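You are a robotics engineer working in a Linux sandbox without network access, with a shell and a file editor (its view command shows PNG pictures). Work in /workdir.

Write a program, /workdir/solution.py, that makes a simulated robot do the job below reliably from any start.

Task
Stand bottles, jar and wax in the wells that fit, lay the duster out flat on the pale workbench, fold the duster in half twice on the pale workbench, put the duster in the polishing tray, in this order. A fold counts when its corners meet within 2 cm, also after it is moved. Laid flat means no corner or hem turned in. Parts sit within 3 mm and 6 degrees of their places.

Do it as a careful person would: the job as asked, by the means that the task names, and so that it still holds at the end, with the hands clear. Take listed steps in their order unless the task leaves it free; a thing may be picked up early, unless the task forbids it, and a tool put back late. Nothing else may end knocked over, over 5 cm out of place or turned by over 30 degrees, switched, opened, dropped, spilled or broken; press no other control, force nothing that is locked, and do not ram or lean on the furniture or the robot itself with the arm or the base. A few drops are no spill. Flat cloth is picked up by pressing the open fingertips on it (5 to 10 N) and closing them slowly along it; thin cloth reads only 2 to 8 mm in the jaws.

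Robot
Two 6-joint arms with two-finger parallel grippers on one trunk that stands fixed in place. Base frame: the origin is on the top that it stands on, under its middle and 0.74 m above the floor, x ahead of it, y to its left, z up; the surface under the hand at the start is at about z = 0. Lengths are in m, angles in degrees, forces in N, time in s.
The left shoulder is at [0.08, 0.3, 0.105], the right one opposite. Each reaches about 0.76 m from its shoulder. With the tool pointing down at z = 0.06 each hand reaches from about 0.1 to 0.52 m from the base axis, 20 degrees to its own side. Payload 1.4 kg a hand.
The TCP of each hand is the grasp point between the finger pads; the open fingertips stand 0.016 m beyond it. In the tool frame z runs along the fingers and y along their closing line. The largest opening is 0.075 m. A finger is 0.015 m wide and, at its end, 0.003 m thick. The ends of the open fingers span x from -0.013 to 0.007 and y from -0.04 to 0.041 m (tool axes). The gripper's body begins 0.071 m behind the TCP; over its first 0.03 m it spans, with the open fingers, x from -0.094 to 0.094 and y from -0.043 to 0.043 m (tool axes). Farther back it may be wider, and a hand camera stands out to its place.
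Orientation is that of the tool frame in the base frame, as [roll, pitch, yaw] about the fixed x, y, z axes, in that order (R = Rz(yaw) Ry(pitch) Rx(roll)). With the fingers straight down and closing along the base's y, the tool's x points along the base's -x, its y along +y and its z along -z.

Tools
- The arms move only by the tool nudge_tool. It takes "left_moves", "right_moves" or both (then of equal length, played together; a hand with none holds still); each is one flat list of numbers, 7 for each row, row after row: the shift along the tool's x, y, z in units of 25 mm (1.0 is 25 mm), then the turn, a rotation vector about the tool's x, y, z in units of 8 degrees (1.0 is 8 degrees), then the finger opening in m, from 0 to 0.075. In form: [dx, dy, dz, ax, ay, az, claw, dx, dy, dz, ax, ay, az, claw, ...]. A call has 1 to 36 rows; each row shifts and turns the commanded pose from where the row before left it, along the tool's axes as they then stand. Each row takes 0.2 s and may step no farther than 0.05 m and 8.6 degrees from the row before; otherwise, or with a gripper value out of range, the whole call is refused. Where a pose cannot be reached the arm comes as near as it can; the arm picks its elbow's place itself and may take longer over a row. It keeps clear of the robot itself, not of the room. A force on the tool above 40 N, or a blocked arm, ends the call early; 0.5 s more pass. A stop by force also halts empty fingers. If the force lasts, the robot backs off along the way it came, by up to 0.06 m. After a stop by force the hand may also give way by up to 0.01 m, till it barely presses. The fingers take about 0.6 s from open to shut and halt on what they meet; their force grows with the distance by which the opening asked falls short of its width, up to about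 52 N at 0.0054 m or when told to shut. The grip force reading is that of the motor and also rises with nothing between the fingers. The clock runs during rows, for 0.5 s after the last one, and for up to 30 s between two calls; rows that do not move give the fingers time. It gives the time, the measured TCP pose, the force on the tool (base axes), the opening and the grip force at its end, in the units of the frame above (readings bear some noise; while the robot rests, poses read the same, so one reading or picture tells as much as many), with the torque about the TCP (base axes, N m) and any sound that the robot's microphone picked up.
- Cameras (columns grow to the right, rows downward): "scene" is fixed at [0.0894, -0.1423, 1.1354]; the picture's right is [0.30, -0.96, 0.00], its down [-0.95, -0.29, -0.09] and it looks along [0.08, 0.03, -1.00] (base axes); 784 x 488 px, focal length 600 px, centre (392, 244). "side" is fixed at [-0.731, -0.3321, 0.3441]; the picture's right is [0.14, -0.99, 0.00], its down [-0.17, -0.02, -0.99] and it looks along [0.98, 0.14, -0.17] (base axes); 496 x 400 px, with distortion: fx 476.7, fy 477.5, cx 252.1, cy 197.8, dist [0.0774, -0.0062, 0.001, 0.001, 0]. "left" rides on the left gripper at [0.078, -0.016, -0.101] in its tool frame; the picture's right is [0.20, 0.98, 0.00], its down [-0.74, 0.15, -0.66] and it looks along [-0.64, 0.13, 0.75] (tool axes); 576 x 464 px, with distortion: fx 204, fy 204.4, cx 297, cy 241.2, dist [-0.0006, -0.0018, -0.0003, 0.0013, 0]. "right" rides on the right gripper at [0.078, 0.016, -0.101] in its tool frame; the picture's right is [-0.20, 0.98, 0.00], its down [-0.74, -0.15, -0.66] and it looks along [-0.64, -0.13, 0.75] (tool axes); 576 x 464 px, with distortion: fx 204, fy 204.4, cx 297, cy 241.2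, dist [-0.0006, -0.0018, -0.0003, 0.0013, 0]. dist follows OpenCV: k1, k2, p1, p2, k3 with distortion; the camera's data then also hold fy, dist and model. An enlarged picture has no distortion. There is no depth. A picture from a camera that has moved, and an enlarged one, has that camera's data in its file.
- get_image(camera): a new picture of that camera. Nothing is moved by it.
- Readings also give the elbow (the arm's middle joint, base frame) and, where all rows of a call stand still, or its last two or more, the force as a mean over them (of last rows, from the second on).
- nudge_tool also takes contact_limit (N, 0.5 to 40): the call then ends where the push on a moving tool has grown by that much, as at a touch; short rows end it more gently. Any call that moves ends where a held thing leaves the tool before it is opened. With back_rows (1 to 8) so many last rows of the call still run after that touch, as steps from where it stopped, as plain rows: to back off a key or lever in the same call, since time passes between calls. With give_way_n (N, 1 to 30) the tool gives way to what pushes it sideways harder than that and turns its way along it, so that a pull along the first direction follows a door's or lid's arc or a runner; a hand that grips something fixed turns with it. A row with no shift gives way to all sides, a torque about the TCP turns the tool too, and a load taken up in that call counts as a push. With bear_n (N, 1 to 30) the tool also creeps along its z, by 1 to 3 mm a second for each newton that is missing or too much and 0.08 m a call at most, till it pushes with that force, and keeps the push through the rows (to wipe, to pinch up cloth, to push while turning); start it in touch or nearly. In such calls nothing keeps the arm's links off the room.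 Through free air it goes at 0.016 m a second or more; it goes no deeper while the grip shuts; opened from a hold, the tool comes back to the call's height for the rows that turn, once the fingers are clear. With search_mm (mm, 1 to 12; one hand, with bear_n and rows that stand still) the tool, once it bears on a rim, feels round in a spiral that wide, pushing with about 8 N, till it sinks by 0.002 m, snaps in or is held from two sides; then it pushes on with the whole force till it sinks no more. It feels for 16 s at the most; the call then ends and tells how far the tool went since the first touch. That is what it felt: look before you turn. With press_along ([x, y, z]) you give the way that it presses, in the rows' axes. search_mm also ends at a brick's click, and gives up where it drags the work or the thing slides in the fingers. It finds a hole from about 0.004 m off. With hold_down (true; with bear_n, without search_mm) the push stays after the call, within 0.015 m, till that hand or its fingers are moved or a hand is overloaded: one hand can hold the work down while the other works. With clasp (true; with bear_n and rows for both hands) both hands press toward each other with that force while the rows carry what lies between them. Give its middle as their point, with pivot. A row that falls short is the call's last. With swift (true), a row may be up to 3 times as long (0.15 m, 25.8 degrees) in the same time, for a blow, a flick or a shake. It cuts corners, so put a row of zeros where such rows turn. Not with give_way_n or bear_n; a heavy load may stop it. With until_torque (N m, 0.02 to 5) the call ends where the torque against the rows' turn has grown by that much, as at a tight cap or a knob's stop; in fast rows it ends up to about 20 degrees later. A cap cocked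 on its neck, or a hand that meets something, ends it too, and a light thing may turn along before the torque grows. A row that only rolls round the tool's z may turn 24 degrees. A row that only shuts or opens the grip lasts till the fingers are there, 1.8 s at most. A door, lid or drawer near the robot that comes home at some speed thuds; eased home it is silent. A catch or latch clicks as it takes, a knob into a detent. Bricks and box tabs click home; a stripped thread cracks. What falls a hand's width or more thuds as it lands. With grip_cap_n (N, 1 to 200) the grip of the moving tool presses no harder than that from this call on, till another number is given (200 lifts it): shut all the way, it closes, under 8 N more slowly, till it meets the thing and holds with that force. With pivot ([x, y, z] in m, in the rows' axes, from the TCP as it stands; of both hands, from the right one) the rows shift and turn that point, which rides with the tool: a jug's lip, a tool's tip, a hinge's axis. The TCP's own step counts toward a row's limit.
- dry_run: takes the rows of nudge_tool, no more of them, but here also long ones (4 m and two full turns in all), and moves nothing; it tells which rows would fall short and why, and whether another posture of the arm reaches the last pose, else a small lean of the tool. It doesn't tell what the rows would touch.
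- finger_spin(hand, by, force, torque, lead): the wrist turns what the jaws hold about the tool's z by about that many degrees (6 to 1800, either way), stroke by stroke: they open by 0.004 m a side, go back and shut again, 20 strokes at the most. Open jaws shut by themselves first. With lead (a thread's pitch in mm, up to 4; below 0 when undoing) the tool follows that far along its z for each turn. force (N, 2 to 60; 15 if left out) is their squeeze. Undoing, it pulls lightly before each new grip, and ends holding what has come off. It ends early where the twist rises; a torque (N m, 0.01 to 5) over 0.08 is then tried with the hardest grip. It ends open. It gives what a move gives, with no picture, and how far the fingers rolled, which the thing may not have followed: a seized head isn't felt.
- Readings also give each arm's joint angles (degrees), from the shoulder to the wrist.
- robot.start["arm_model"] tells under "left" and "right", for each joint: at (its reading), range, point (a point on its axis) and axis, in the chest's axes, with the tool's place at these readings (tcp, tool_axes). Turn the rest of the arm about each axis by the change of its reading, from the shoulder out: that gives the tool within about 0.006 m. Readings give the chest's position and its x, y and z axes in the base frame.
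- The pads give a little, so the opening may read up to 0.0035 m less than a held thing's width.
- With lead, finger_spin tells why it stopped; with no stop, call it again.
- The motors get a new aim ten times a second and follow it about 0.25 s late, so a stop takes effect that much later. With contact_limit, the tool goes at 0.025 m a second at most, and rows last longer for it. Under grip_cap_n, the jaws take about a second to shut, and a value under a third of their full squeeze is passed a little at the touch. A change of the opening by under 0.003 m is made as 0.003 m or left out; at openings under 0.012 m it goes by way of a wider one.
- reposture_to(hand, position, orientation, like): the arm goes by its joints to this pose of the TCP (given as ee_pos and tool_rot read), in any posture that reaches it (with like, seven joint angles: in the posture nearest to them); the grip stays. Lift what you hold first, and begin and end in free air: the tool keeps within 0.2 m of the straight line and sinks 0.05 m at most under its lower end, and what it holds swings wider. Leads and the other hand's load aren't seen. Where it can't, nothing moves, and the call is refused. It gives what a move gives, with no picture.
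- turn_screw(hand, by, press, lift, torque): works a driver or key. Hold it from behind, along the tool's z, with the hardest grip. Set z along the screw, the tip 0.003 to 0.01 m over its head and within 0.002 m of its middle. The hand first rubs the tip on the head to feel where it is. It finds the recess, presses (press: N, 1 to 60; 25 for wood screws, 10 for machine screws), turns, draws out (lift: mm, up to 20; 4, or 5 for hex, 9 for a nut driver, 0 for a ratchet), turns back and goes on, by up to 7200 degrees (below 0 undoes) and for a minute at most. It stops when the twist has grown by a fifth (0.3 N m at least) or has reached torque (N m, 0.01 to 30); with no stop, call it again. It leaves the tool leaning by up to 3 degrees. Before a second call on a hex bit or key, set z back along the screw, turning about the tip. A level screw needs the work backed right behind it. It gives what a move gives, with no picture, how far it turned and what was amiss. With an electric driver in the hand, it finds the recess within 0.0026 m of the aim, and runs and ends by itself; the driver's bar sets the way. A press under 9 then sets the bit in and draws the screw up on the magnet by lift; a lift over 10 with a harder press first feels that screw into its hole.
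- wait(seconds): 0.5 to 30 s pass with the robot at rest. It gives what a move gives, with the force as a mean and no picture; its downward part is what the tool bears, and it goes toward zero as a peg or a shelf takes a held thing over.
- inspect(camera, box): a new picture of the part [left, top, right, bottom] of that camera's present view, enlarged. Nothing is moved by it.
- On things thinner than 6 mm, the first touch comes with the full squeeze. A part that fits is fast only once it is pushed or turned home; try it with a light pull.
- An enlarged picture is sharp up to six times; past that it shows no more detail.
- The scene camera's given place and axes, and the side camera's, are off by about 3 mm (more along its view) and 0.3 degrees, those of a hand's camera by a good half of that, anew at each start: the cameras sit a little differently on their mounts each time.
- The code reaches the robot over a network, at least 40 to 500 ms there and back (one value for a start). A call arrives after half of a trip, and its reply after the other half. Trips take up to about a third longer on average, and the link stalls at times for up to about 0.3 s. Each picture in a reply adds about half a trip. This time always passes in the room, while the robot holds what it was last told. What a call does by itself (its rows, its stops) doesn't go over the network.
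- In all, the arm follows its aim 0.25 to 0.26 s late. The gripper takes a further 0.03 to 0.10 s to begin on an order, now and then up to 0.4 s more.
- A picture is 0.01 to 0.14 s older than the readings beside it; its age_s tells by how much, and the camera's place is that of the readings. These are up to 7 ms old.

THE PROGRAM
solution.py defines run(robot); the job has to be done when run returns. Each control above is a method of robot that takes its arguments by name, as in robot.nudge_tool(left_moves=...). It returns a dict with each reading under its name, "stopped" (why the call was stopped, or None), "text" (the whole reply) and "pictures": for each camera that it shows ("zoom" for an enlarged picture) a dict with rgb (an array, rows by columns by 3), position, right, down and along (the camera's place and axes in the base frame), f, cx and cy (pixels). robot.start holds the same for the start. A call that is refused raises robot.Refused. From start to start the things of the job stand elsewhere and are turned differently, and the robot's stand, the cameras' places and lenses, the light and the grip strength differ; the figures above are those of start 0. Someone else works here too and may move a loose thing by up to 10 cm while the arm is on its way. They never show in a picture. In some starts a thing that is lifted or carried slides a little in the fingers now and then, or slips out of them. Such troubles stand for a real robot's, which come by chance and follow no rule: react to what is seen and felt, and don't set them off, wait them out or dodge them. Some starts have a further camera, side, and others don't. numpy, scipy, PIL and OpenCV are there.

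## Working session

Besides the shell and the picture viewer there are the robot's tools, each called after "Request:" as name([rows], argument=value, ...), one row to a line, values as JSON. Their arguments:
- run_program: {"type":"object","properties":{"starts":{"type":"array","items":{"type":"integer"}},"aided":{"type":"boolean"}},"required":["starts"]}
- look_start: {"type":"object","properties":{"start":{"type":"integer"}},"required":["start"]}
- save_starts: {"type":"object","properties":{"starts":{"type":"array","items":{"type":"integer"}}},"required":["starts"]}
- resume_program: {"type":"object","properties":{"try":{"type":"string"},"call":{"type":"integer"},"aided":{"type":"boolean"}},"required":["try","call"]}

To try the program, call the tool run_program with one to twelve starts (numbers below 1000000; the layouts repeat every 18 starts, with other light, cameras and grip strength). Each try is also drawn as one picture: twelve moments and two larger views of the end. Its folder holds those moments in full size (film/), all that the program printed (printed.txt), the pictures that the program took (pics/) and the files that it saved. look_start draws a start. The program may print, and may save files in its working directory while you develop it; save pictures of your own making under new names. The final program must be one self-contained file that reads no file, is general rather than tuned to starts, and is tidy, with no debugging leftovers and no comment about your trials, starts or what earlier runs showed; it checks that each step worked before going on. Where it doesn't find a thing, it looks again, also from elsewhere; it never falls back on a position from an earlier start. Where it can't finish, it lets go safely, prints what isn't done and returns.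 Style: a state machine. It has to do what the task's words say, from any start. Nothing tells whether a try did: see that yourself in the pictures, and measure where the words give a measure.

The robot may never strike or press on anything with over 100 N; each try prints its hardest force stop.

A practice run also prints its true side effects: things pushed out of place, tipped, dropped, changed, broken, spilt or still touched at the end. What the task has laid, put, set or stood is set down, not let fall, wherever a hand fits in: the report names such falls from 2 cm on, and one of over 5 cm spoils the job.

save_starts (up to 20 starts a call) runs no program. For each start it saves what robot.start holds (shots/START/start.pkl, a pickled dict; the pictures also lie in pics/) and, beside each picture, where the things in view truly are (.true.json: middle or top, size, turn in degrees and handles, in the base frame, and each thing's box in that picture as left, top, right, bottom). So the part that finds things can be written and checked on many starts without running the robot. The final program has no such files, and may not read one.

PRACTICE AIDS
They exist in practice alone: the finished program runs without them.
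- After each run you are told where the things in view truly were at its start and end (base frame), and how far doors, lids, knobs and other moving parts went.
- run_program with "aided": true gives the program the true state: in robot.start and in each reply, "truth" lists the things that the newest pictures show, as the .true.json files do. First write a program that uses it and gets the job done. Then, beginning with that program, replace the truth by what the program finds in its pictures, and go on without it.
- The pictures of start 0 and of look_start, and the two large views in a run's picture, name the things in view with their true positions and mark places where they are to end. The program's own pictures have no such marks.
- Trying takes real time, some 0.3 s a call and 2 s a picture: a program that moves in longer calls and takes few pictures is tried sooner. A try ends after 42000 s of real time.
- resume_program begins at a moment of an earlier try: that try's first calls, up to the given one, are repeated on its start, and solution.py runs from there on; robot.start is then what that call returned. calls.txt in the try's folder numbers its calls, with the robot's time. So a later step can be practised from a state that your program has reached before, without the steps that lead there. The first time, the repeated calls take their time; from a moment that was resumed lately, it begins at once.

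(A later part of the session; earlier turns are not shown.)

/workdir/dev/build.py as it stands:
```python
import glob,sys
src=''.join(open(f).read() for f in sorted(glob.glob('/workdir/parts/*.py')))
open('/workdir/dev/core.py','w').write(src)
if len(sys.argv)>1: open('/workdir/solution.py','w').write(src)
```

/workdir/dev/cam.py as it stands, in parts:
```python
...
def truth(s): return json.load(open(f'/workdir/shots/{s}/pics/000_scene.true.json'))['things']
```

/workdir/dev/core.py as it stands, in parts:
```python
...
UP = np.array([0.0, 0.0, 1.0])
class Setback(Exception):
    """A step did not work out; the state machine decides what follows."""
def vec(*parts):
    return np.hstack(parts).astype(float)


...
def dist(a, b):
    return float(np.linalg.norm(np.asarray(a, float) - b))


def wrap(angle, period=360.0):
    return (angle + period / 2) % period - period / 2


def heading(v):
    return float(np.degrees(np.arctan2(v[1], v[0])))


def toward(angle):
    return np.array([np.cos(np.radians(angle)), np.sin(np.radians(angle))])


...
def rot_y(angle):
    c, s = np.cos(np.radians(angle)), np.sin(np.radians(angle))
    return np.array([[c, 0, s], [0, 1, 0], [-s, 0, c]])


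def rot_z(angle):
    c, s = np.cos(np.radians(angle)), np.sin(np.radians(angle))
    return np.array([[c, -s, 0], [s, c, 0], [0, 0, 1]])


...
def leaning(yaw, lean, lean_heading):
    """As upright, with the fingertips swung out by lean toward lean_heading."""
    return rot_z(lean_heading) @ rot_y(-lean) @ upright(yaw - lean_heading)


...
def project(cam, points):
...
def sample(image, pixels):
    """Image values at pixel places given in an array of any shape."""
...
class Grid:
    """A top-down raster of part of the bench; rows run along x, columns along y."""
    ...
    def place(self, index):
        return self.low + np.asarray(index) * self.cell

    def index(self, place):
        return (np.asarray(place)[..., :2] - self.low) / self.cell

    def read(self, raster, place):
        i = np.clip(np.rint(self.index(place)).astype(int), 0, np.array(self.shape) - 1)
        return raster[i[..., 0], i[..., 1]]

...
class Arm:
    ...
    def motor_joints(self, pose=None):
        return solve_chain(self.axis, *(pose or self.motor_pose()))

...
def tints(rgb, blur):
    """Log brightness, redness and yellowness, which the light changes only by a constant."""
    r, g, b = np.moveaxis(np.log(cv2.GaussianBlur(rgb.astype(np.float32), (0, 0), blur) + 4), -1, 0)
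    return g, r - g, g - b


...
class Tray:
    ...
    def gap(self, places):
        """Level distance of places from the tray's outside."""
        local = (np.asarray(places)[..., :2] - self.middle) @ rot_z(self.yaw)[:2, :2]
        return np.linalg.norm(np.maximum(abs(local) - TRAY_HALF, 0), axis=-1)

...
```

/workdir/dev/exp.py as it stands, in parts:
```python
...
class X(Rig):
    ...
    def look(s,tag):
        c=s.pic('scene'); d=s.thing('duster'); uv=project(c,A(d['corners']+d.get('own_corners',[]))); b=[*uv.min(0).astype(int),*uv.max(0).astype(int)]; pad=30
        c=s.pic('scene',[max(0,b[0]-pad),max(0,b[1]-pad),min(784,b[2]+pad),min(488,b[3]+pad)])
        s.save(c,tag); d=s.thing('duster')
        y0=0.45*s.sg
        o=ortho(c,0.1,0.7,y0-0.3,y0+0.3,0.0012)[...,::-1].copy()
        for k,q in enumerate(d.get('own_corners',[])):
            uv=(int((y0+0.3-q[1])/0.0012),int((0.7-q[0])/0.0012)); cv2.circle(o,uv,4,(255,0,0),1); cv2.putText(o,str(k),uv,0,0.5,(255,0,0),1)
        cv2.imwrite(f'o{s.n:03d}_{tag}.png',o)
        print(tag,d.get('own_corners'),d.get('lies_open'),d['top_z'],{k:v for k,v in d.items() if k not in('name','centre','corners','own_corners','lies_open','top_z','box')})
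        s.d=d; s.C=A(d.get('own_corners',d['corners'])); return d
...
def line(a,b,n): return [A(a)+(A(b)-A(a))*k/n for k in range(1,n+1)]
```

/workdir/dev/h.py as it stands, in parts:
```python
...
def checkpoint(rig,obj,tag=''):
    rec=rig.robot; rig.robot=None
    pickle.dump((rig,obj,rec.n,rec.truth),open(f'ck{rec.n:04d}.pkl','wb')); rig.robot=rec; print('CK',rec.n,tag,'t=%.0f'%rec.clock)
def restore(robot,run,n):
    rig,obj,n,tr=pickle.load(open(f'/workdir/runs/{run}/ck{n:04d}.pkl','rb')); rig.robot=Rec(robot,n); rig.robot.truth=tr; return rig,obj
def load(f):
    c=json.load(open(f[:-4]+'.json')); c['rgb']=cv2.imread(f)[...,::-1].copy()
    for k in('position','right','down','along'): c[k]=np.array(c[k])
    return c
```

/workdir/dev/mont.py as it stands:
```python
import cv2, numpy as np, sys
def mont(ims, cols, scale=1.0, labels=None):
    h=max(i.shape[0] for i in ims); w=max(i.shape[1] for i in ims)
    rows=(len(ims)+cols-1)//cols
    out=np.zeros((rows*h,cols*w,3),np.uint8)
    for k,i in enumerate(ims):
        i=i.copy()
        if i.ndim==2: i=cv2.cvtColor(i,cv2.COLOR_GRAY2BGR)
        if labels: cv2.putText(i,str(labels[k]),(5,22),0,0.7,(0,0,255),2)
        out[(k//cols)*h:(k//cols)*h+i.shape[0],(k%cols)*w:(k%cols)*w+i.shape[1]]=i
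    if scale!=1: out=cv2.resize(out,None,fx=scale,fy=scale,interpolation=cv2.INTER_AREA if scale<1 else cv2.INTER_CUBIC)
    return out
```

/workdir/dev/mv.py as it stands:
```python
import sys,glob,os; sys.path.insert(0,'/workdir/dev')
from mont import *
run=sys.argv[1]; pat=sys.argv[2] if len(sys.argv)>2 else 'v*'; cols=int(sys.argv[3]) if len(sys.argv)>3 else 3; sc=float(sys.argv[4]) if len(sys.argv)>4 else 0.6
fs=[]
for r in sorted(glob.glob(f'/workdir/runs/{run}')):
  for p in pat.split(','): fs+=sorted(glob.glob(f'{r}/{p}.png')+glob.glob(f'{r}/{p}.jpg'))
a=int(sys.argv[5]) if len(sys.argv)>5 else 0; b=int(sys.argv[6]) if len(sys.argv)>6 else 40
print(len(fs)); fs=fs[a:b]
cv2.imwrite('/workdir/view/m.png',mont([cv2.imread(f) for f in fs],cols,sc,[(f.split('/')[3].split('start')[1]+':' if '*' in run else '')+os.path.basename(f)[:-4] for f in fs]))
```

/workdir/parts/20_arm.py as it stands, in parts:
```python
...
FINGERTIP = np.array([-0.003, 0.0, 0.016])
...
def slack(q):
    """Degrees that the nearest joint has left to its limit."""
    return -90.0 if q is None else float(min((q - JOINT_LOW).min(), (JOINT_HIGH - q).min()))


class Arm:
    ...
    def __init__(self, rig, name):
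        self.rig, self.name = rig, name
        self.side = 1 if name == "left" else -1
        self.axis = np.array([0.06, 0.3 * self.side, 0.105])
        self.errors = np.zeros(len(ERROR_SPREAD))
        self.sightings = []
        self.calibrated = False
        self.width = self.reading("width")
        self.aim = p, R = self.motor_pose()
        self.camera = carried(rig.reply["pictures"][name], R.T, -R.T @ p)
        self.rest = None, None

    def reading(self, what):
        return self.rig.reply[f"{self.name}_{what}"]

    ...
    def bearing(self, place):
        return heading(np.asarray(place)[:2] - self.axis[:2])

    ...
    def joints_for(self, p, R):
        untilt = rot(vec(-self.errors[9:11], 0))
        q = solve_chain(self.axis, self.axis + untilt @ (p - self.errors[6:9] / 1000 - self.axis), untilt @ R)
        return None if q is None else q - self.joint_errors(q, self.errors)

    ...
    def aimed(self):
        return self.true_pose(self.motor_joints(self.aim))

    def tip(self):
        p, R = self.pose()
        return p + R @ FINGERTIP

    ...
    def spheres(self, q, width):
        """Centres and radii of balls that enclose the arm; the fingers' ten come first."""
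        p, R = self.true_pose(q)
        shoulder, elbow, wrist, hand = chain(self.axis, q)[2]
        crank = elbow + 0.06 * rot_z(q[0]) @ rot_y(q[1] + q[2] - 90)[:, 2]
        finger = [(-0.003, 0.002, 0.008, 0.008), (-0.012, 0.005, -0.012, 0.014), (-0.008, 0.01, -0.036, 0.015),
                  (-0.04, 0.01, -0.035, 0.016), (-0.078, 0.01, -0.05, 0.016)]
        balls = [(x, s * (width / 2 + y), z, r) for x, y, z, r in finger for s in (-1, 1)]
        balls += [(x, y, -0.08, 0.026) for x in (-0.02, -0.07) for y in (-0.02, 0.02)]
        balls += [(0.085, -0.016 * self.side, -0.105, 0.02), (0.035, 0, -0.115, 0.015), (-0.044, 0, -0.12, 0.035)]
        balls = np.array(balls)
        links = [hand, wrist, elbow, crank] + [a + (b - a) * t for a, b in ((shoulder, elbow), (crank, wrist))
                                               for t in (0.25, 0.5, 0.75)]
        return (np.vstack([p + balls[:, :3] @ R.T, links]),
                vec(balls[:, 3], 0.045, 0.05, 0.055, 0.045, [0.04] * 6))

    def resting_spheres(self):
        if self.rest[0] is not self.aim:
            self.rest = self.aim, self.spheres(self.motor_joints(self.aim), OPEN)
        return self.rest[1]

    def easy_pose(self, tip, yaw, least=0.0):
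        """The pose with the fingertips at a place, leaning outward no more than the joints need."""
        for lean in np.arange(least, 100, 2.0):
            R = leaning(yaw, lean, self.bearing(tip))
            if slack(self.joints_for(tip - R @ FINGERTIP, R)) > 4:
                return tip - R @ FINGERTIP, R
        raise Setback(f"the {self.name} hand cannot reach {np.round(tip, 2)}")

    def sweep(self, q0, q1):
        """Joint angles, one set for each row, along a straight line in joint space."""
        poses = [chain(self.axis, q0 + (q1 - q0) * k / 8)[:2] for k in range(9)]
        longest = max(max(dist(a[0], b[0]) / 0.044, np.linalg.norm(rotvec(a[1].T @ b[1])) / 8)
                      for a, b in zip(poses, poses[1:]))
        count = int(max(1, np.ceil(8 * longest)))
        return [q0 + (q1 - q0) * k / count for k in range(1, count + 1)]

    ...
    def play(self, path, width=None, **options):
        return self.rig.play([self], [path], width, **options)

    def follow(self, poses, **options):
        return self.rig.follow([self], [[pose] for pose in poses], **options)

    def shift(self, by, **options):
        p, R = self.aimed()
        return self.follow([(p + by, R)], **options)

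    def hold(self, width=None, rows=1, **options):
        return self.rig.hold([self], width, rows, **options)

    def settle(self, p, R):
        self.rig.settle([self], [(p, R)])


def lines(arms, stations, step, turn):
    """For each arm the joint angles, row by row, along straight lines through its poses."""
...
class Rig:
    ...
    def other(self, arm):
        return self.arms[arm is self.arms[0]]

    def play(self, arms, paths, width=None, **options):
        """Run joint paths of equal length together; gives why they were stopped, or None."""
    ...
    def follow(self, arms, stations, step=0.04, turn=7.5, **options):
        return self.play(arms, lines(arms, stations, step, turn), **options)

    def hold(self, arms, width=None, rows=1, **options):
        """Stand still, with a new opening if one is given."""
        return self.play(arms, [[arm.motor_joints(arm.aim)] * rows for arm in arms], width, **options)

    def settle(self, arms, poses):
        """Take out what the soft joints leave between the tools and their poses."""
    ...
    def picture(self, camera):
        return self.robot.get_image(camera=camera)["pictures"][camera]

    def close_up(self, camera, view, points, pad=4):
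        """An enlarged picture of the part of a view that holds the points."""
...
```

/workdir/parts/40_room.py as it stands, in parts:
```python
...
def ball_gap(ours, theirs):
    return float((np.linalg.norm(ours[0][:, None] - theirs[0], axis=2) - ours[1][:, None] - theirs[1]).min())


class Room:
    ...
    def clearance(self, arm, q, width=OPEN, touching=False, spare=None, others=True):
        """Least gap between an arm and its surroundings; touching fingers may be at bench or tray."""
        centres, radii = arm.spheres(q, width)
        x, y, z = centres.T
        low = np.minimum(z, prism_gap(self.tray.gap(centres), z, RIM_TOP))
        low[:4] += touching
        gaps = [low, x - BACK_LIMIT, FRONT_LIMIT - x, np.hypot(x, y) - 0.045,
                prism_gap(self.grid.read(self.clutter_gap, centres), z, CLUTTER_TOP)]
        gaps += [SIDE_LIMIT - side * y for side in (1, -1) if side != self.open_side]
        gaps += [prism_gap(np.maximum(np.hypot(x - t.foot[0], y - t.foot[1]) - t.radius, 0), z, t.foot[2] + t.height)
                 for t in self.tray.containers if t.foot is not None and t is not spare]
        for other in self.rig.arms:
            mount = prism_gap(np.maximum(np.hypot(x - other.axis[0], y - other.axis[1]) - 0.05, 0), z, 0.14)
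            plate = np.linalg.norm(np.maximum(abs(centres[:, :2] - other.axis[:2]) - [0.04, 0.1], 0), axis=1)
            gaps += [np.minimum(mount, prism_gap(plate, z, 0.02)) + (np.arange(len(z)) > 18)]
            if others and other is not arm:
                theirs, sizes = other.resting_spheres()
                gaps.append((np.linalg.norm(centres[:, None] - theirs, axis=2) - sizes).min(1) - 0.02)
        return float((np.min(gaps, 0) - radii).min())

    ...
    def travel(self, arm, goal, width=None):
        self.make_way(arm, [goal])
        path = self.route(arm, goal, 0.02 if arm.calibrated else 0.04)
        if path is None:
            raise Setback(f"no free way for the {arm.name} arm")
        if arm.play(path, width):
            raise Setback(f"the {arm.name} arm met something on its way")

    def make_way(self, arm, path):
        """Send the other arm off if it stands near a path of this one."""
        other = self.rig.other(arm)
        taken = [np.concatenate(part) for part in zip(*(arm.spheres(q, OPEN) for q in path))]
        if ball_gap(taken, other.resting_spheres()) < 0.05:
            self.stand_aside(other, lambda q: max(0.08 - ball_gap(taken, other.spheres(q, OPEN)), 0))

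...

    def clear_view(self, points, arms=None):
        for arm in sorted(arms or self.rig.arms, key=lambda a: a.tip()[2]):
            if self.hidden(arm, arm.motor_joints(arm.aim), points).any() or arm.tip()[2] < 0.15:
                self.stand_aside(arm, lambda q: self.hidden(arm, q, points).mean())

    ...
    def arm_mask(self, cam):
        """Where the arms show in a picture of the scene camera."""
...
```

```bash
cd /workdir; cat > parts/60_cloth.py <<'E'

# ------------------------------------------------------------ seeing the duster

SIDE = 0.356


def yellowness(rgb):
    return tints(rgb, 0.7)[2]


class Tip:
    """A point of the duster's outline: its place, the heading into the cloth and its angle near and wide."""

    def __init__(self, place, inward, angle, wide_angle):
        self.place, self.inward, self.angle, self.wide_angle = place, inward, angle, wide_angle

    @property
    def oddness(self):
        """How unlike a flat corner it is, in degrees."""
        return abs(self.angle - 90) + 0.5 * abs(self.wide_angle - self.angle)


class Outline:
    """The duster as one picture shows it, laid out on the bench."""

    def __init__(self, room, cam, blocked, low, high):
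        self.grid = Grid(low, high, 0.0015)
        self.rgb, seen = self.grid.picture(cam, 0.003)
        places = self.grid.places()
        self.seen = seen & (sample(blocked, project(cam, np.dstack([places, 0 * seen]))) == 0)
        yellow = yellowness(self.rgb)
        wood = np.percentile(yellow[self.seen & (room.tray.gap(places) > 0.01) & room.grid.read(room.bare, places)], 25)
        mask = ndimage.binary_opening((yellow > wood + 0.2) & seen & (room.tray.gap(places) > 0.01), iterations=2)
        labels, count = ndimage.label(mask)
        self.mask = ndimage.binary_fill_holes(labels == 1 + np.argmax(np.bincount(labels.ravel(), minlength=2)[1:]))
        self.area = self.mask.sum() * self.grid.cell ** 2
        contour = max(cv2.findContours(self.mask.astype(np.uint8), cv2.RETR_EXTERNAL, cv2.CHAIN_APPROX_NONE)[0], key=len)
        self.rim = self.grid.place(contour[:, 0, ::-1])
        self.cells = places[self.mask]
        self.middle = self.cells.mean(0)
        self.depth = ndimage.distance_transform_edt(self.mask) * self.grid.cell

    def tips(self):
        """The outline's pointed places that lie in plain view."""
        def angles(radius):
            disc = np.hypot(*(np.indices((81, 81)) - 40)) * self.grid.cell < radius
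            return 360 * self.grid.read(cv2.filter2D(self.mask.astype(np.float32), -1, disc / disc.sum()), self.rim)

        near, wide = angles(0.025) - 8, angles(0.05) - 4
        view = self.grid.read(ndimage.distance_transform_edt(np.pad(self.seen, 1))[1:-1, 1:-1], self.rim) * self.grid.cell
        tips = []
        for k in np.flatnonzero((near == ndimage.minimum_filter1d(near, 31, mode="wrap")) & (near < 135) & (view > 0.01)):
            around = self.cells[np.linalg.norm(self.cells - self.rim[k], axis=1) < 0.035]
            tips.append(Tip(self.rim[k], heading(around.mean(0) - self.rim[k]), near[k], wide[k]))
        return tips

    def spot(self, tip, yaw, width):
        """The place nearest to a tip where both open fingers come down on cloth."""
        ends = [side * width / 2 * toward(yaw + 90) for side in (-1, 1)]
        for inset in np.arange(0.02, 0.05, 0.002):
            spot = tip.place + inset * toward(tip.inward)
            if self.grid.read(self.depth, spot + ends).min() > 0.006:
                break
        return spot
E
cat > parts/70_hands.py <<'E'

# ---------------------------------------------------------- handling the duster

class Pinch:
    """A way to pinch cloth: the arm, the tool's pose with its fingertips on the bench, and the opening."""

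    def __init__(self, arm, spot, yaw, lean, width):
        self.arm, self.spot, self.yaw, self.lean, self.width = arm, spot, yaw, lean, width
        self.R = leaning(yaw, abs(lean), yaw + (180 if lean < 0 else 0))
        self.p = vec(spot, 0) - self.R @ FINGERTIP

    def joints(self, height):
        return self.arm.joints_for(self.p + height * UP, self.R)


class Hands:
    """Pinching, carrying and laying cloth with one arm or both."""

    def __init__(self, room):
        self.room, self.rig = room, room.rig

    def holders(self):
        return [arm for arm in self.rig.arms if arm.holding]

    def reach(self, arm, spot, yaw, width, hover=0.05):
        """The most upright pinch on a spot, or None; it leans only about the closing line."""
        for lean in sorted(range(-45, 46, 3), key=abs):
            pinch = Pinch(arm, spot, yaw, lean, width)
            joints = [pinch.joints(z) for z in (0.0, hover)]
            if min(map(slack, joints)) > 3 and all(
                    self.room.clearance(arm, q, width, touching=True, others=self.rig.other(arm).holding) > 0.004
                    for q in joints):
                return pinch
        return None

    def take(self, pinch, hover=0.05):
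        """Press the open fingertips on the cloth and close them slowly; tells whether they hold some."""
        arm, p, R = pinch.arm, pinch.p, pinch.R
        self.room.travel(arm, pinch.joints(hover), pinch.width)
        arm.follow([(p + 0.025 * UP, R)], step=0.02)
        arm.settle(p + 0.025 * UP, R)
        arm.follow([(p + 0.008 * UP, R)], step=0.008)
        press = dict(bear_n=7, press_along=(R.T @ -UP).tolist())
        arm.hold(rows=5, **press)
        for width in np.arange(pinch.width - 0.009, 0.0125, -0.009):
            arm.hold(float(width), **press)
        arm.hold(0.0, rows=3, **press)
        arm.hold(rows=2, grip_cap_n=40)
        arm.shift(0.008 * UP, grip_cap_n=200)
        arm.yaw, arm.holding = pinch.yaw, arm.reading("width") > 0.001
        if not arm.holding:
            self.let_go([arm])
        return arm.holding

    def let_go(self, arms, width=0.03):
        self.rig.hold(arms, width, 2)
        for arm in arms:
            arm.holding = False
        self.rig.follow(arms, [[(arm.aimed()[0] + 0.04 * UP, arm.aimed()[1]) for arm in arms]], step=0.02)

    def pose(self, arm, tip, roll):
        """The pose with the fingertips at a place, leaning out or in no more than it has to."""
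        for lean in sorted(range(-30, 100, 2), key=abs):
            R = leaning(arm.bearing(tip) + roll, lean, arm.bearing(tip))
            q = arm.joints_for(tip - R @ FINGERTIP, R)
            if slack(q) > 4 and self.room.clearance(arm, q, 0.0, touching=True, others=False) > 0.004:
                return tip - R @ FINGERTIP, R
        raise Setback(f"the {arm.name} hand cannot get to {np.round(tip, 2)}")

    def carry(self, arms, stations, step=0.03):
        """Take the fingertips through stations that give (x, y, z, yaw) for each hand."""
        def with_roll(arm, at):
            return vec(at[:3], wrap(at[3] - arm.bearing(at)))

        last, poses = np.array([with_roll(arm, vec(arm.tip(), arm.yaw)) for arm in arms]), []
        for station in stations:
            move = np.array([with_roll(arm, at) for arm, at in zip(arms, station)]) - last
            count = int(1 + max(np.linalg.norm(move[:, :3], axis=1).max() / 0.05, abs(move[:, 3]).max() / 15))
            for k in range(1, count + 1):
                poses.append([self.pose(arm, at[:3], at[3]) for arm, at in zip(arms, last + move * k / count)])
            last = last + move
        paths = lines(arms, poses, step, 6)
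        if len(arms) == 1:
            self.room.make_way(arms[0], paths[0][::3])
        elif min(ball_gap(*(arm.spheres(q, 0.0) for arm, q in zip(arms, qs))) for qs in zip(*paths)) < 0.022:
            raise Setback("the arms would meet")
        self.run(arms, paths)
        for arm, at in zip(arms, stations[-1]):
            arm.yaw = at[3]

    def run(self, arms, paths, **options):
        stopped = self.rig.play(arms, paths, **options)
        for arm in arms:
            arm.holding = arm.holding and arm.reading("width") > 0.001
        if stopped or not all(arm.holding for arm in arms):
            raise Setback(stopped or "the duster slipped out of the fingers")

    def shake(self, arms, times):
        """Jerk the hanging cloth up and down so that its tangles drop out."""
        poses = [arm.aimed() for arm in arms]
        drops = (0.06, 0.0) * times + (0.0,) * 4
        self.run(arms, [[arm.joints_for(p - drop * UP, R) for drop in drops] for arm, (p, R) in zip(arms, poses)], swift=True)
E
python3 - <<'E'
s=open('/workdir/parts/20_arm.py').read()
s=s.replace("""        self.calibrated = False
""","""        self.calibrated = self.holding = False
        self.yaw = 0.0
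""")
a=s.index("    def easy_pose"); b=s.index("    def sweep")
s=s[:a]+s[b:]
open('/workdir/parts/20_arm.py','w').write(s)
s=open('/workdir/parts/40_room.py').read()
s=s.replace("""        if ball_gap(taken, other.resting_spheres()) < 0.05:
""","""        if ball_gap(taken, other.resting_spheres()) < 0.05 and not other.holding:
""")
s=s.replace("""        for arm in sorted(arms or self.rig.arms, key=lambda a: a.tip()[2]):""","""        for arm in sorted((a for a in self.rig.arms if not a.holding), key=lambda a: a.tip()[2]):""").replace("def clear_view(self, points, arms=None):","def clear_view(self, points):")
open('/workdir/parts/40_room.py','w').write(s)
E
python3 dev/build.py
cat > dev/ex.py <<'E'
from h import *; from core import *
CK={9:('024_start9',72),4:('026_start4',86),1:('026_start1',88),16:('024_start16',74),15:('024_start15',153),0:('026_start0',90)}
class X:
    def __init__(s,robot,run,n):
        s.rig,s.room=restore(robot,run,n); s.init()
    def init(s):
        s.rec=s.rig.robot; s.near=s.rig.arms[0 if s.room.open_side>0 else 1]; s.far=s.rig.other(s.near); s.sg=s.near.side
        s.L,s.R=s.A=s.rig.arms; s.H=Hands(s.room)
        for a in s.A:
            if not hasattr(a,'holding'): a.holding=0.001<a.reading('width')<0.006
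            a.yaw=getattr(a,'yaw',0.0)
        s.area=np.array([[x,y*s.sg,0] for x in np.linspace(.1,.52,7) for y in np.linspace(-.16,.3,8)]); s.room.bare[:]=True
    def ck(s,tag=''): checkpoint(s.rig,s.room,tag)
    @property
    def C(s): return np.array(s.rec.truth['duster']['own_corners'])
    def look(s,tag,clear=True):
        if clear: s.room.clear_view(s.area)
        c=s.rig.close_up('scene',s.rig.scene,np.array([[x,y*s.sg,0] for x in(.05,.56) for y in(-.19,.4)]))
        d=s.rec.truth['duster']; g=Grid([0.03,0.08*s.sg-0.3],[0.56,0.08*s.sg+0.3],0.00125)
        o=g.picture(c)[0][::-1,::-1,::-1].copy()
        def uv(q): i=g.index(q); return (int(g.shape[1]-1-i[1]),int(g.shape[0]-1-i[0]))
        for k,q in enumerate(d.get('own_corners',[])): cv2.circle(o,uv(q),3,(255,0,0),1); cv2.putText(o,str(k),uv(q),0,0.5,(255,0,0),1)
        s.o=Outline(s.room,c,s.room.arm_mask(c),[0.03,0.11*s.sg-0.32],[0.6,0.11*s.sg+0.32]); s.t=s.o.tips()
        for t in s.t: cv2.line(o,uv(t.place),uv(t.place+0.02*toward(t.inward)),(0,0,255),1); cv2.putText(o,'%d'%t.angle,uv(t.place-0.015*toward(t.inward)+[0,.01]),0,0.4,(0,0,160),1)
        cv2.imwrite(f'o{s.rec.n:04d}_{tag}.png',o)
        print(s.rec.n,tag,str(np.rint(s.C*1000).astype(int).tolist()).replace(' ',''),d.get('lies_open'),'%.2f'%(s.o.area/SIDE**2),{k:v for k,v in d.items() if k not in('name','centre','corners','own_corners','lies_open','top_z','box')} or '')
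        return s.o
    def at(s,a,tip,w=0.04):
        for dy in (0,180,20,160,-20,200,45,135,-45,225):
            p=s.H.reach(a,s.o.spot(tip,tip.inward+dy,w),tip.inward+dy,w)
            if p: return p
    def st(s,xx,z,D=0.26,yl=0,yr=0,yc=0.04): return [vec(xx,yc*s.sg+D/2,z,yl),vec(xx,yc*s.sg-D/2,z,yr)]
    def inward(s,D=0.26,end=0.17,drop=0.33,far=0.55,shakes=3,yc=0.04):
        A=s.A; t=[a.tip() for a in A]; D0=min(D,max(dist(*t),0.2))
        s.H.carry(A,[[vec(p[:2],0.08,a.yaw) for p,a in zip(t,A)],s.st(0.36,0.25,D0,yc=yc),s.st(0.43,0.44,D,yc=yc)])
        if shakes: s.H.shake(A,shakes)
        s.H.carry(A,[s.st(x,z,D,yc=yc) for x,z in((far,drop+0.02),(far-0.09,drop-0.04),(end+0.04,0.05),(end,0.015))])
E
cat > solution.py <<'E'
import sys; sys.path.insert(0,'/workdir/dev')
from ex import *
def run(robot):
    x=X(robot,'033_start9',115); H=x.H
    keep=x.near
    for it in range(7):
        x.inward(); b=x.rig.other(keep); H.let_go([b]); o=x.look('lay'); x.ck()
        if o.area>0.8*SIDE**2: break
        for t in sorted(x.t,key=lambda t:t.oddness/100-3*t.place[0]):
            p=x.at(b,t) if dist(t.place,keep.tip()[:2])>0.15 else None
            if p:
                ok=H.take(p); print('  take',b.name,t.place,int(t.angle),b.reading('width'),b.reading('grasp_force'))
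                if ok: break
E
```

```text
(no output)
```

Request:
resume_program(try="033_start9", call=115, aided=true)

```text
start 9: the program crashed; ended at 228 s after 8 calls; force stops 0; side effects: pk cloth is still touched; picture: runs/036_start9/film.png
truly, at the start (base frame, m): polishing tray middle [0.243, -0.012, 0.014], turned 29.0 degrees; shellac bottle middle [0.284, 0.028, 0.054], turned 29.0 degrees; oil bottle middle [0.244, -0.119, 0.046], turned 29.0 degrees; pumice jar middle [0.323, -0.065, 0.034], turned 29.0 degrees; wax stick middle [0.201, -0.029, 0.044], turned 29.0 degrees; duster middle [0.294, 0.571, 0.017], its own corners [[0.241, 0.458, 0.001], [0.215, 0.587, 0.001], [0.411, 0.645, 0.001], [0.406, 0.59, 0.001]], 27% lying open; pale workbench top [0.16, 0.345, 0.0], turned -90.0 degrees; polishing tray top [0.26, -0.043, 0.006], turned 29.0 degrees
truly, at the end (base frame, m): polishing tray middle [0.274, -0.292, 0.014], turned 89.0 degrees; shellac bottle middle [0.259, -0.237, 0.054], turned 89.0 degrees; oil bottle middle [0.368, -0.343, 0.046], turned 89.0 degrees; pumice jar middle [0.359, -0.248, 0.034], turned 89.0 degrees; wax stick middle [0.268, -0.337, 0.044], turned 89.0 degrees; duster middle [0.241, 0.035, 0.014], its own corners [[0.132, -0.104, 0.003], [0.317, -0.017, 0.002], [0.199, 0.165, 0.025], [0.282, -0.033, 0.001]], 24% lying open; pale workbench top [0.16, 0.345, 0.0], turned -90.0 degrees; polishing tray top [0.31, -0.292, 0.006], turned 89.0 degrees
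122 lay [[132,-104,3],[317,-17,2],[199,165,25],[282,-33,1]] 0.24 0.18 
CK 122  t=223
   !123 right hand out of reach, approached as far as the arm can: row 20 (row 20: the arm would meet the other arm; short by 0.019 m and 7.0 degrees)
Traceback (most recent call last):
  File "solution.py", line 12, in run
    ok=H.take(p); print('  take',b.name,t.place,int(t.angle),b.reading('width'),b.reading('grasp_force'))
  File "/workdir/dev/core.py", line 1067, in take
    self.room.travel(arm, pinch.joints(hover), pinch.width)
    ~~~~~~~~~~~~~~~~^^^^^^^^^^^^^^^^^^^^^^^^^^^^^^^^^^^^^^^
  File "/workdir/dev/core.py", line 741, in travel
    raise Setback(f"the {arm.name} arm met something on its way")
core.Setback: the right arm met something on its way
```

```bash
cd /workdir; python3 dev/mv.py 036_start9 'o*' 1 1.2; cat > dev/t7.py <<'E'
from h import *; from core import *
rig,room,n,tr=pickle.load(open('/workdir/runs/036_start9/ck0122.pkl','rb'))
print(rig.arms[0].tip(),rig.arms[0].motor_joints())
E
cd dev; python3 t7.py; cd ..; python3 -c "
import cv2,numpy as np
a=cv2.imread('view/m.png'); b=cv2.imread('runs/036_start9/film.png')[600:1000,:640]
from dev.mont import mont
cv2.imwrite('view/m.png',mont([a,b],2))"
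```

```text
1
[0.172 0.167 0.011] [-42.465 -12.467 137.613  53.137   0.651 -39.862]
```

View /workdir/view/m.png

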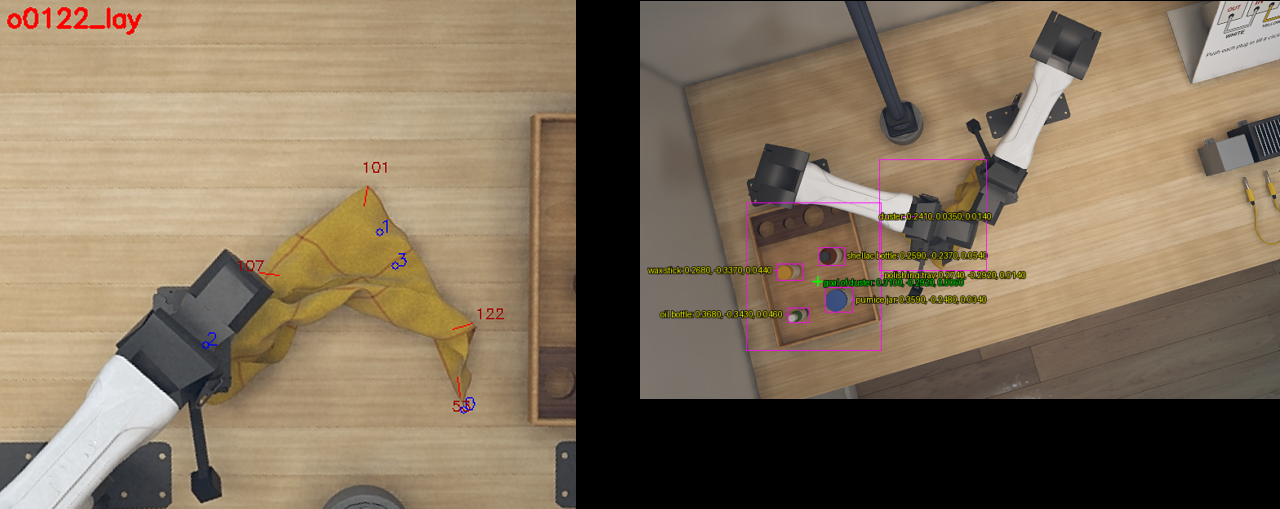

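```bash
cd /workdir; cat > dev/t8.py <<'E'
from h import *; from core import *; from mont import mont
rig,room,n,tr=pickle.load(open('/workdir/runs/036_start9/ck0122.pkl','rb'))
ims=[]
for f,box in (('036_start9/v0122_scenez',None),('028_start9/v0114_side',(180,30,440,260)),('028_start9/v0117_scene',(330,130,640,360)),('033_start9/v0125_side',(0,0,400,250))):
    c=load(f'/workdir/runs/{f}.png'); k=2.5 if box else 1
    im=cv2.resize(c['rgb'][...,::-1],None,fx=k,fy=k,interpolation=cv2.INTER_CUBIC)
    r=c['r']
    if r is None:
        continue
    for a in rig.arms:
        rig.reply=r; q=a.motor_joints(); cs,rs=a.spheres(q,a.reading('width'))
        for p,s in zip(cs,rs):
            u=project(c,p)*k; cv2.circle(im,(int(u[0]),int(u[1])),int(k*c['f']*s/((p-c['position'])@c['along'])),(0,255,0),1)
    if box: im=im[int(box[1]*k):int(box[3]*k),int(box[0]*k):int(box[2]*k)]
    ims.append(im)
cv2.imwrite('/workdir/view/m.png',mont(ims,2,0.85))
E
cd dev; python3 t8.py
```

```text
(no output)
```

View /workdir/view/m.png

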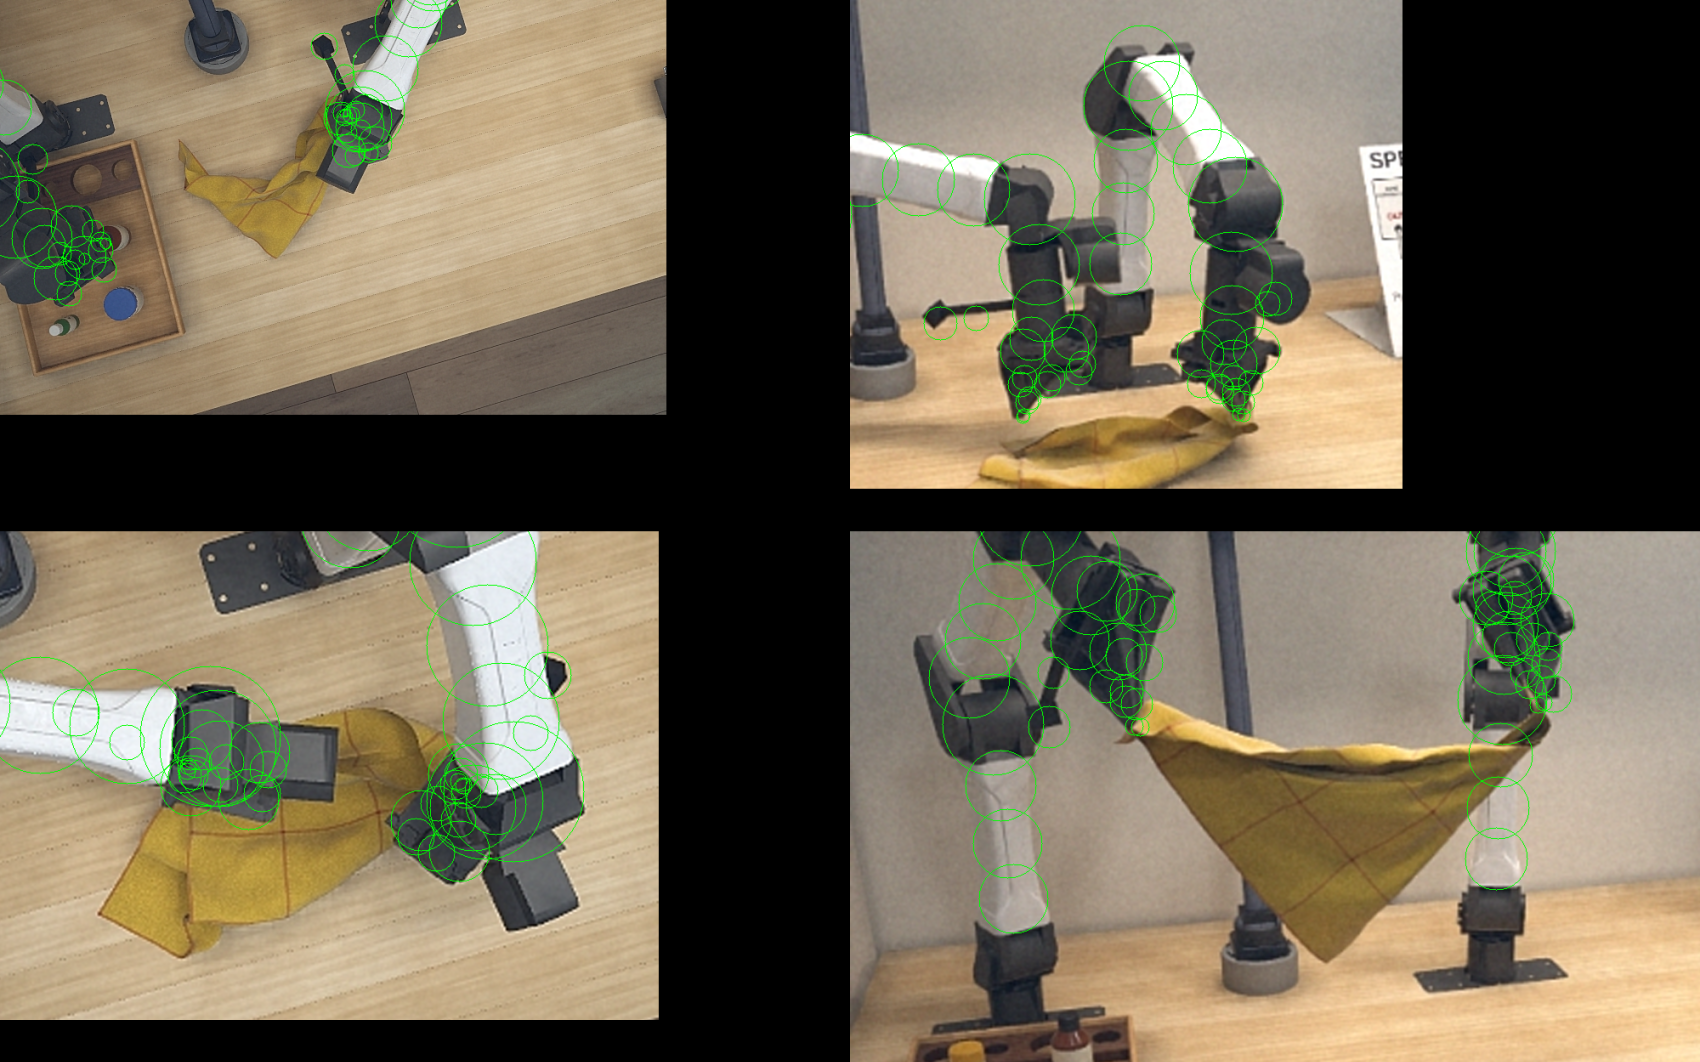

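```bash
cd /workdir; python3 - <<'E'
s=open('/workdir/parts/20_arm.py').read()
s=s.replace("""        links = [hand, wrist, elbow, crank] + [a + (b - a) * t for a, b in ((shoulder, elbow), (crank, wrist))
                                               for t in (0.25, 0.5, 0.75)]""","""        motor = hand - 0.066 * rot_z(q[0]) @ rot_y(q[1:4].sum())[:, 0]
        links = [motor, hand, wrist, elbow, crank]
        links += [a + (b - a) * t for a, b in ((shoulder, elbow), (crank, wrist)) for t in (0.25, 0.5, 0.75)]""")
s=s.replace("vec(balls[:, 3], 0.045, 0.05, 0.055, 0.045, [0.04] * 6)","vec(balls[:, 3], 0.043, 0.045, 0.05, 0.055, 0.045, [0.04] * 6)")
open('/workdir/parts/20_arm.py','w').write(s)
s=open('/workdir/parts/40_room.py').read()
s=s.replace("(np.arange(len(z)) > 18)","(np.arange(len(z)) > 19)")
open('/workdir/parts/40_room.py','w').write(s)
s=open('/workdir/dev/ex.py').read()
s=s.replace("a.yaw=getattr(a,'yaw',0.0)","a.yaw=getattr(a,'yaw',0.0); a.rest=None,None")
open('/workdir/dev/ex.py','w').write(s)
E
python3 dev/build.py
cat > solution.py <<'E'
import sys; sys.path.insert(0,'/workdir/dev')
from ex import *
def run(robot):
    x=X(robot,'036_start9',122); H=x.H
    keep=x.near
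    for it in range(7):
        b=x.rig.other(keep); o=x.look('lay'); x.ck()
        if o.area>0.8*SIDE**2: break
        for t in sorted(x.t,key=lambda t:t.oddness/400-t.place[0]):
            p=x.at(b,t) if dist(t.place,keep.tip()[:2])>0.15 else None
            if p:
                ok=H.take(p); print('  take',b.name,t.place,int(t.angle),b.reading('width'),b.reading('grasp_force'))
                if ok: break
        x.inward(); x.look('held',False); H.let_go([b])
E
```

```text
(no output)
```

Request:
resume_program(try="036_start9", call=122, aided=true)

```text
start 9: the program crashed; ended at 346 s after 69 calls; force stops 0; side effects: pk cloth is still touched; picture: runs/037_start9/film.png
truly, at the start (base frame, m): polishing tray middle [0.243, -0.012, 0.014], turned 29.0 degrees; shellac bottle middle [0.284, 0.028, 0.054], turned 29.0 degrees; oil bottle middle [0.244, -0.119, 0.046], turned 29.0 degrees; pumice jar middle [0.323, -0.065, 0.034], turned 29.0 degrees; wax stick middle [0.201, -0.029, 0.044], turned 29.0 degrees; duster middle [0.294, 0.571, 0.017], its own corners [[0.241, 0.458, 0.001], [0.215, 0.587, 0.001], [0.411, 0.645, 0.001], [0.406, 0.59, 0.001]], 27% lying open; pale workbench top [0.16, 0.345, 0.0], turned -90.0 degrees; polishing tray top [0.26, -0.043, 0.006], turned 29.0 degrees
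truly, at the end (base frame, m): polishing tray middle [0.274, -0.292, 0.014], turned 89.0 degrees; shellac bottle middle [0.259, -0.237, 0.054], turned 89.0 degrees; oil bottle middle [0.368, -0.343, 0.046], turned 89.0 degrees; pumice jar middle [0.359, -0.248, 0.034], turned 89.0 degrees; wax stick middle [0.268, -0.337, 0.044], turned 89.0 degrees; duster middle [0.206, 0.024, 0.011], its own corners [[0.382, -0.073, 0.02], [0.281, 0.027, 0.016], [0.2, 0.166, 0.025], [0.191, -0.093, 0.008]], 36% lying open; pale workbench top [0.16, 0.345, 0.0], turned -90.0 degrees; polishing tray top [0.31, -0.292, 0.006], turned 89.0 degrees
123 lay [[132,-104,3],[317,-17,2],[199,165,25],[282,-33,1]] 0.24 0.18 
CK 123  t=223
  take right [ 0.365 -0.005] 101 0.0304 0.1
  take right [ 0.222 -0.113] 123 0.0019 50.4
153 held [[123,-47,59],[280,-41,1],[201,167,25],[324,-27,1]] 0.27 0.18 
157 lay [[67,-67,7],[280,-41,1],[200,167,25],[324,-27,1]] 0.29 0.25 
CK 157  t=286
  take right [ 0.353 -0.011] 98 0.0016 51.4
174 held [[382,-75,5],[280,34,17],[200,165,26],[177,-98,4]] 0.4 0.29 
178 lay [[382,-76,6],[280,34,16],[200,166,25],[179,-96,8]] 0.39 0.35 
CK 178  t=327
  take right [ 0.384 -0.071] 93 0.0019 51.8
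Traceback (most recent call last):
  File "solution.py", line 14, in run
    x.inward(); x.look('held',False); H.let_go([b])
    ~~~~~~~~^^
  File "/workdir/dev/ex.py", line 35, in inward
    s.H.carry(A,[[vec(p[:2],0.08,a.yaw) for p,a in zip(t,A)],s.st(0.36,0.25,D0,yc=yc),s.st(0.43,0.44,D,yc=yc)])
    ~~~~~~~~~^^^^^^^^^^^^^^^^^^^^^^^^^^^^^^^^^^^^^^^^^^^^^^^^^^^^^^^^^^^^^^^^^^^^^^^^^^^^^^^^^^^^^^^^^^^^^^^^^^
  File "/workdir/dev/core.py", line 1109, in carry
    poses.append([self.pose(arm, at[:3], at[3]) for arm, at in zip(arms, last + move * k / count)])
                  ~~~~~~~~~^^^^^^^^^^^^^^^^^^^^
  File "/workdir/dev/core.py", line 1097, in pose
    raise Setback(f"the {arm.name} hand cannot get to {np.round(tip, 2)}")
core.Setback: the right hand cannot get to [ 0.36 -0.06  0.04]
```

```bash
cd /workdir; python3 dev/mv.py 037_start9 'o*' 5 0.7; sed -n 15,45p runs/037_start9/calls.txt | tr '\n' ';'
```

```text
5
15 21.0 s get_image;16 23.0 s nudge_tool;17 23.9 s nudge_tool;18 24.0 s get_image;19 27.1 s nudge_tool;20 27.9 s nudge_tool;21 28.1 s get_image;22 31.0 s nudge_tool;23 31.9 s nudge_tool;24 32.0 s get_image;25 39.3 s nudge_tool;26 40.2 s nudge_tool;27 40.3 s get_image;28 42.2 s nudge_tool;29 43.1 s nudge_tool;30 43.2 s get_image;31 46.6 s nudge_tool;32 53.1 s nudge_tool;33 54.0 s nudge_tool;34 54.1 s get_image;35 56.4 s nudge_tool;36 57.2 s nudge_tool;37 57.4 s get_image;38 59.6 s nudge_tool;39 60.5 s nudge_tool;40 60.6 s get_image;41 63.4 s nudge_tool;42 64.2 s nudge_tool;43 64.3 s get_image;44 66.0 s nudge_tool;45 66.8 s nudge_tool;
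```

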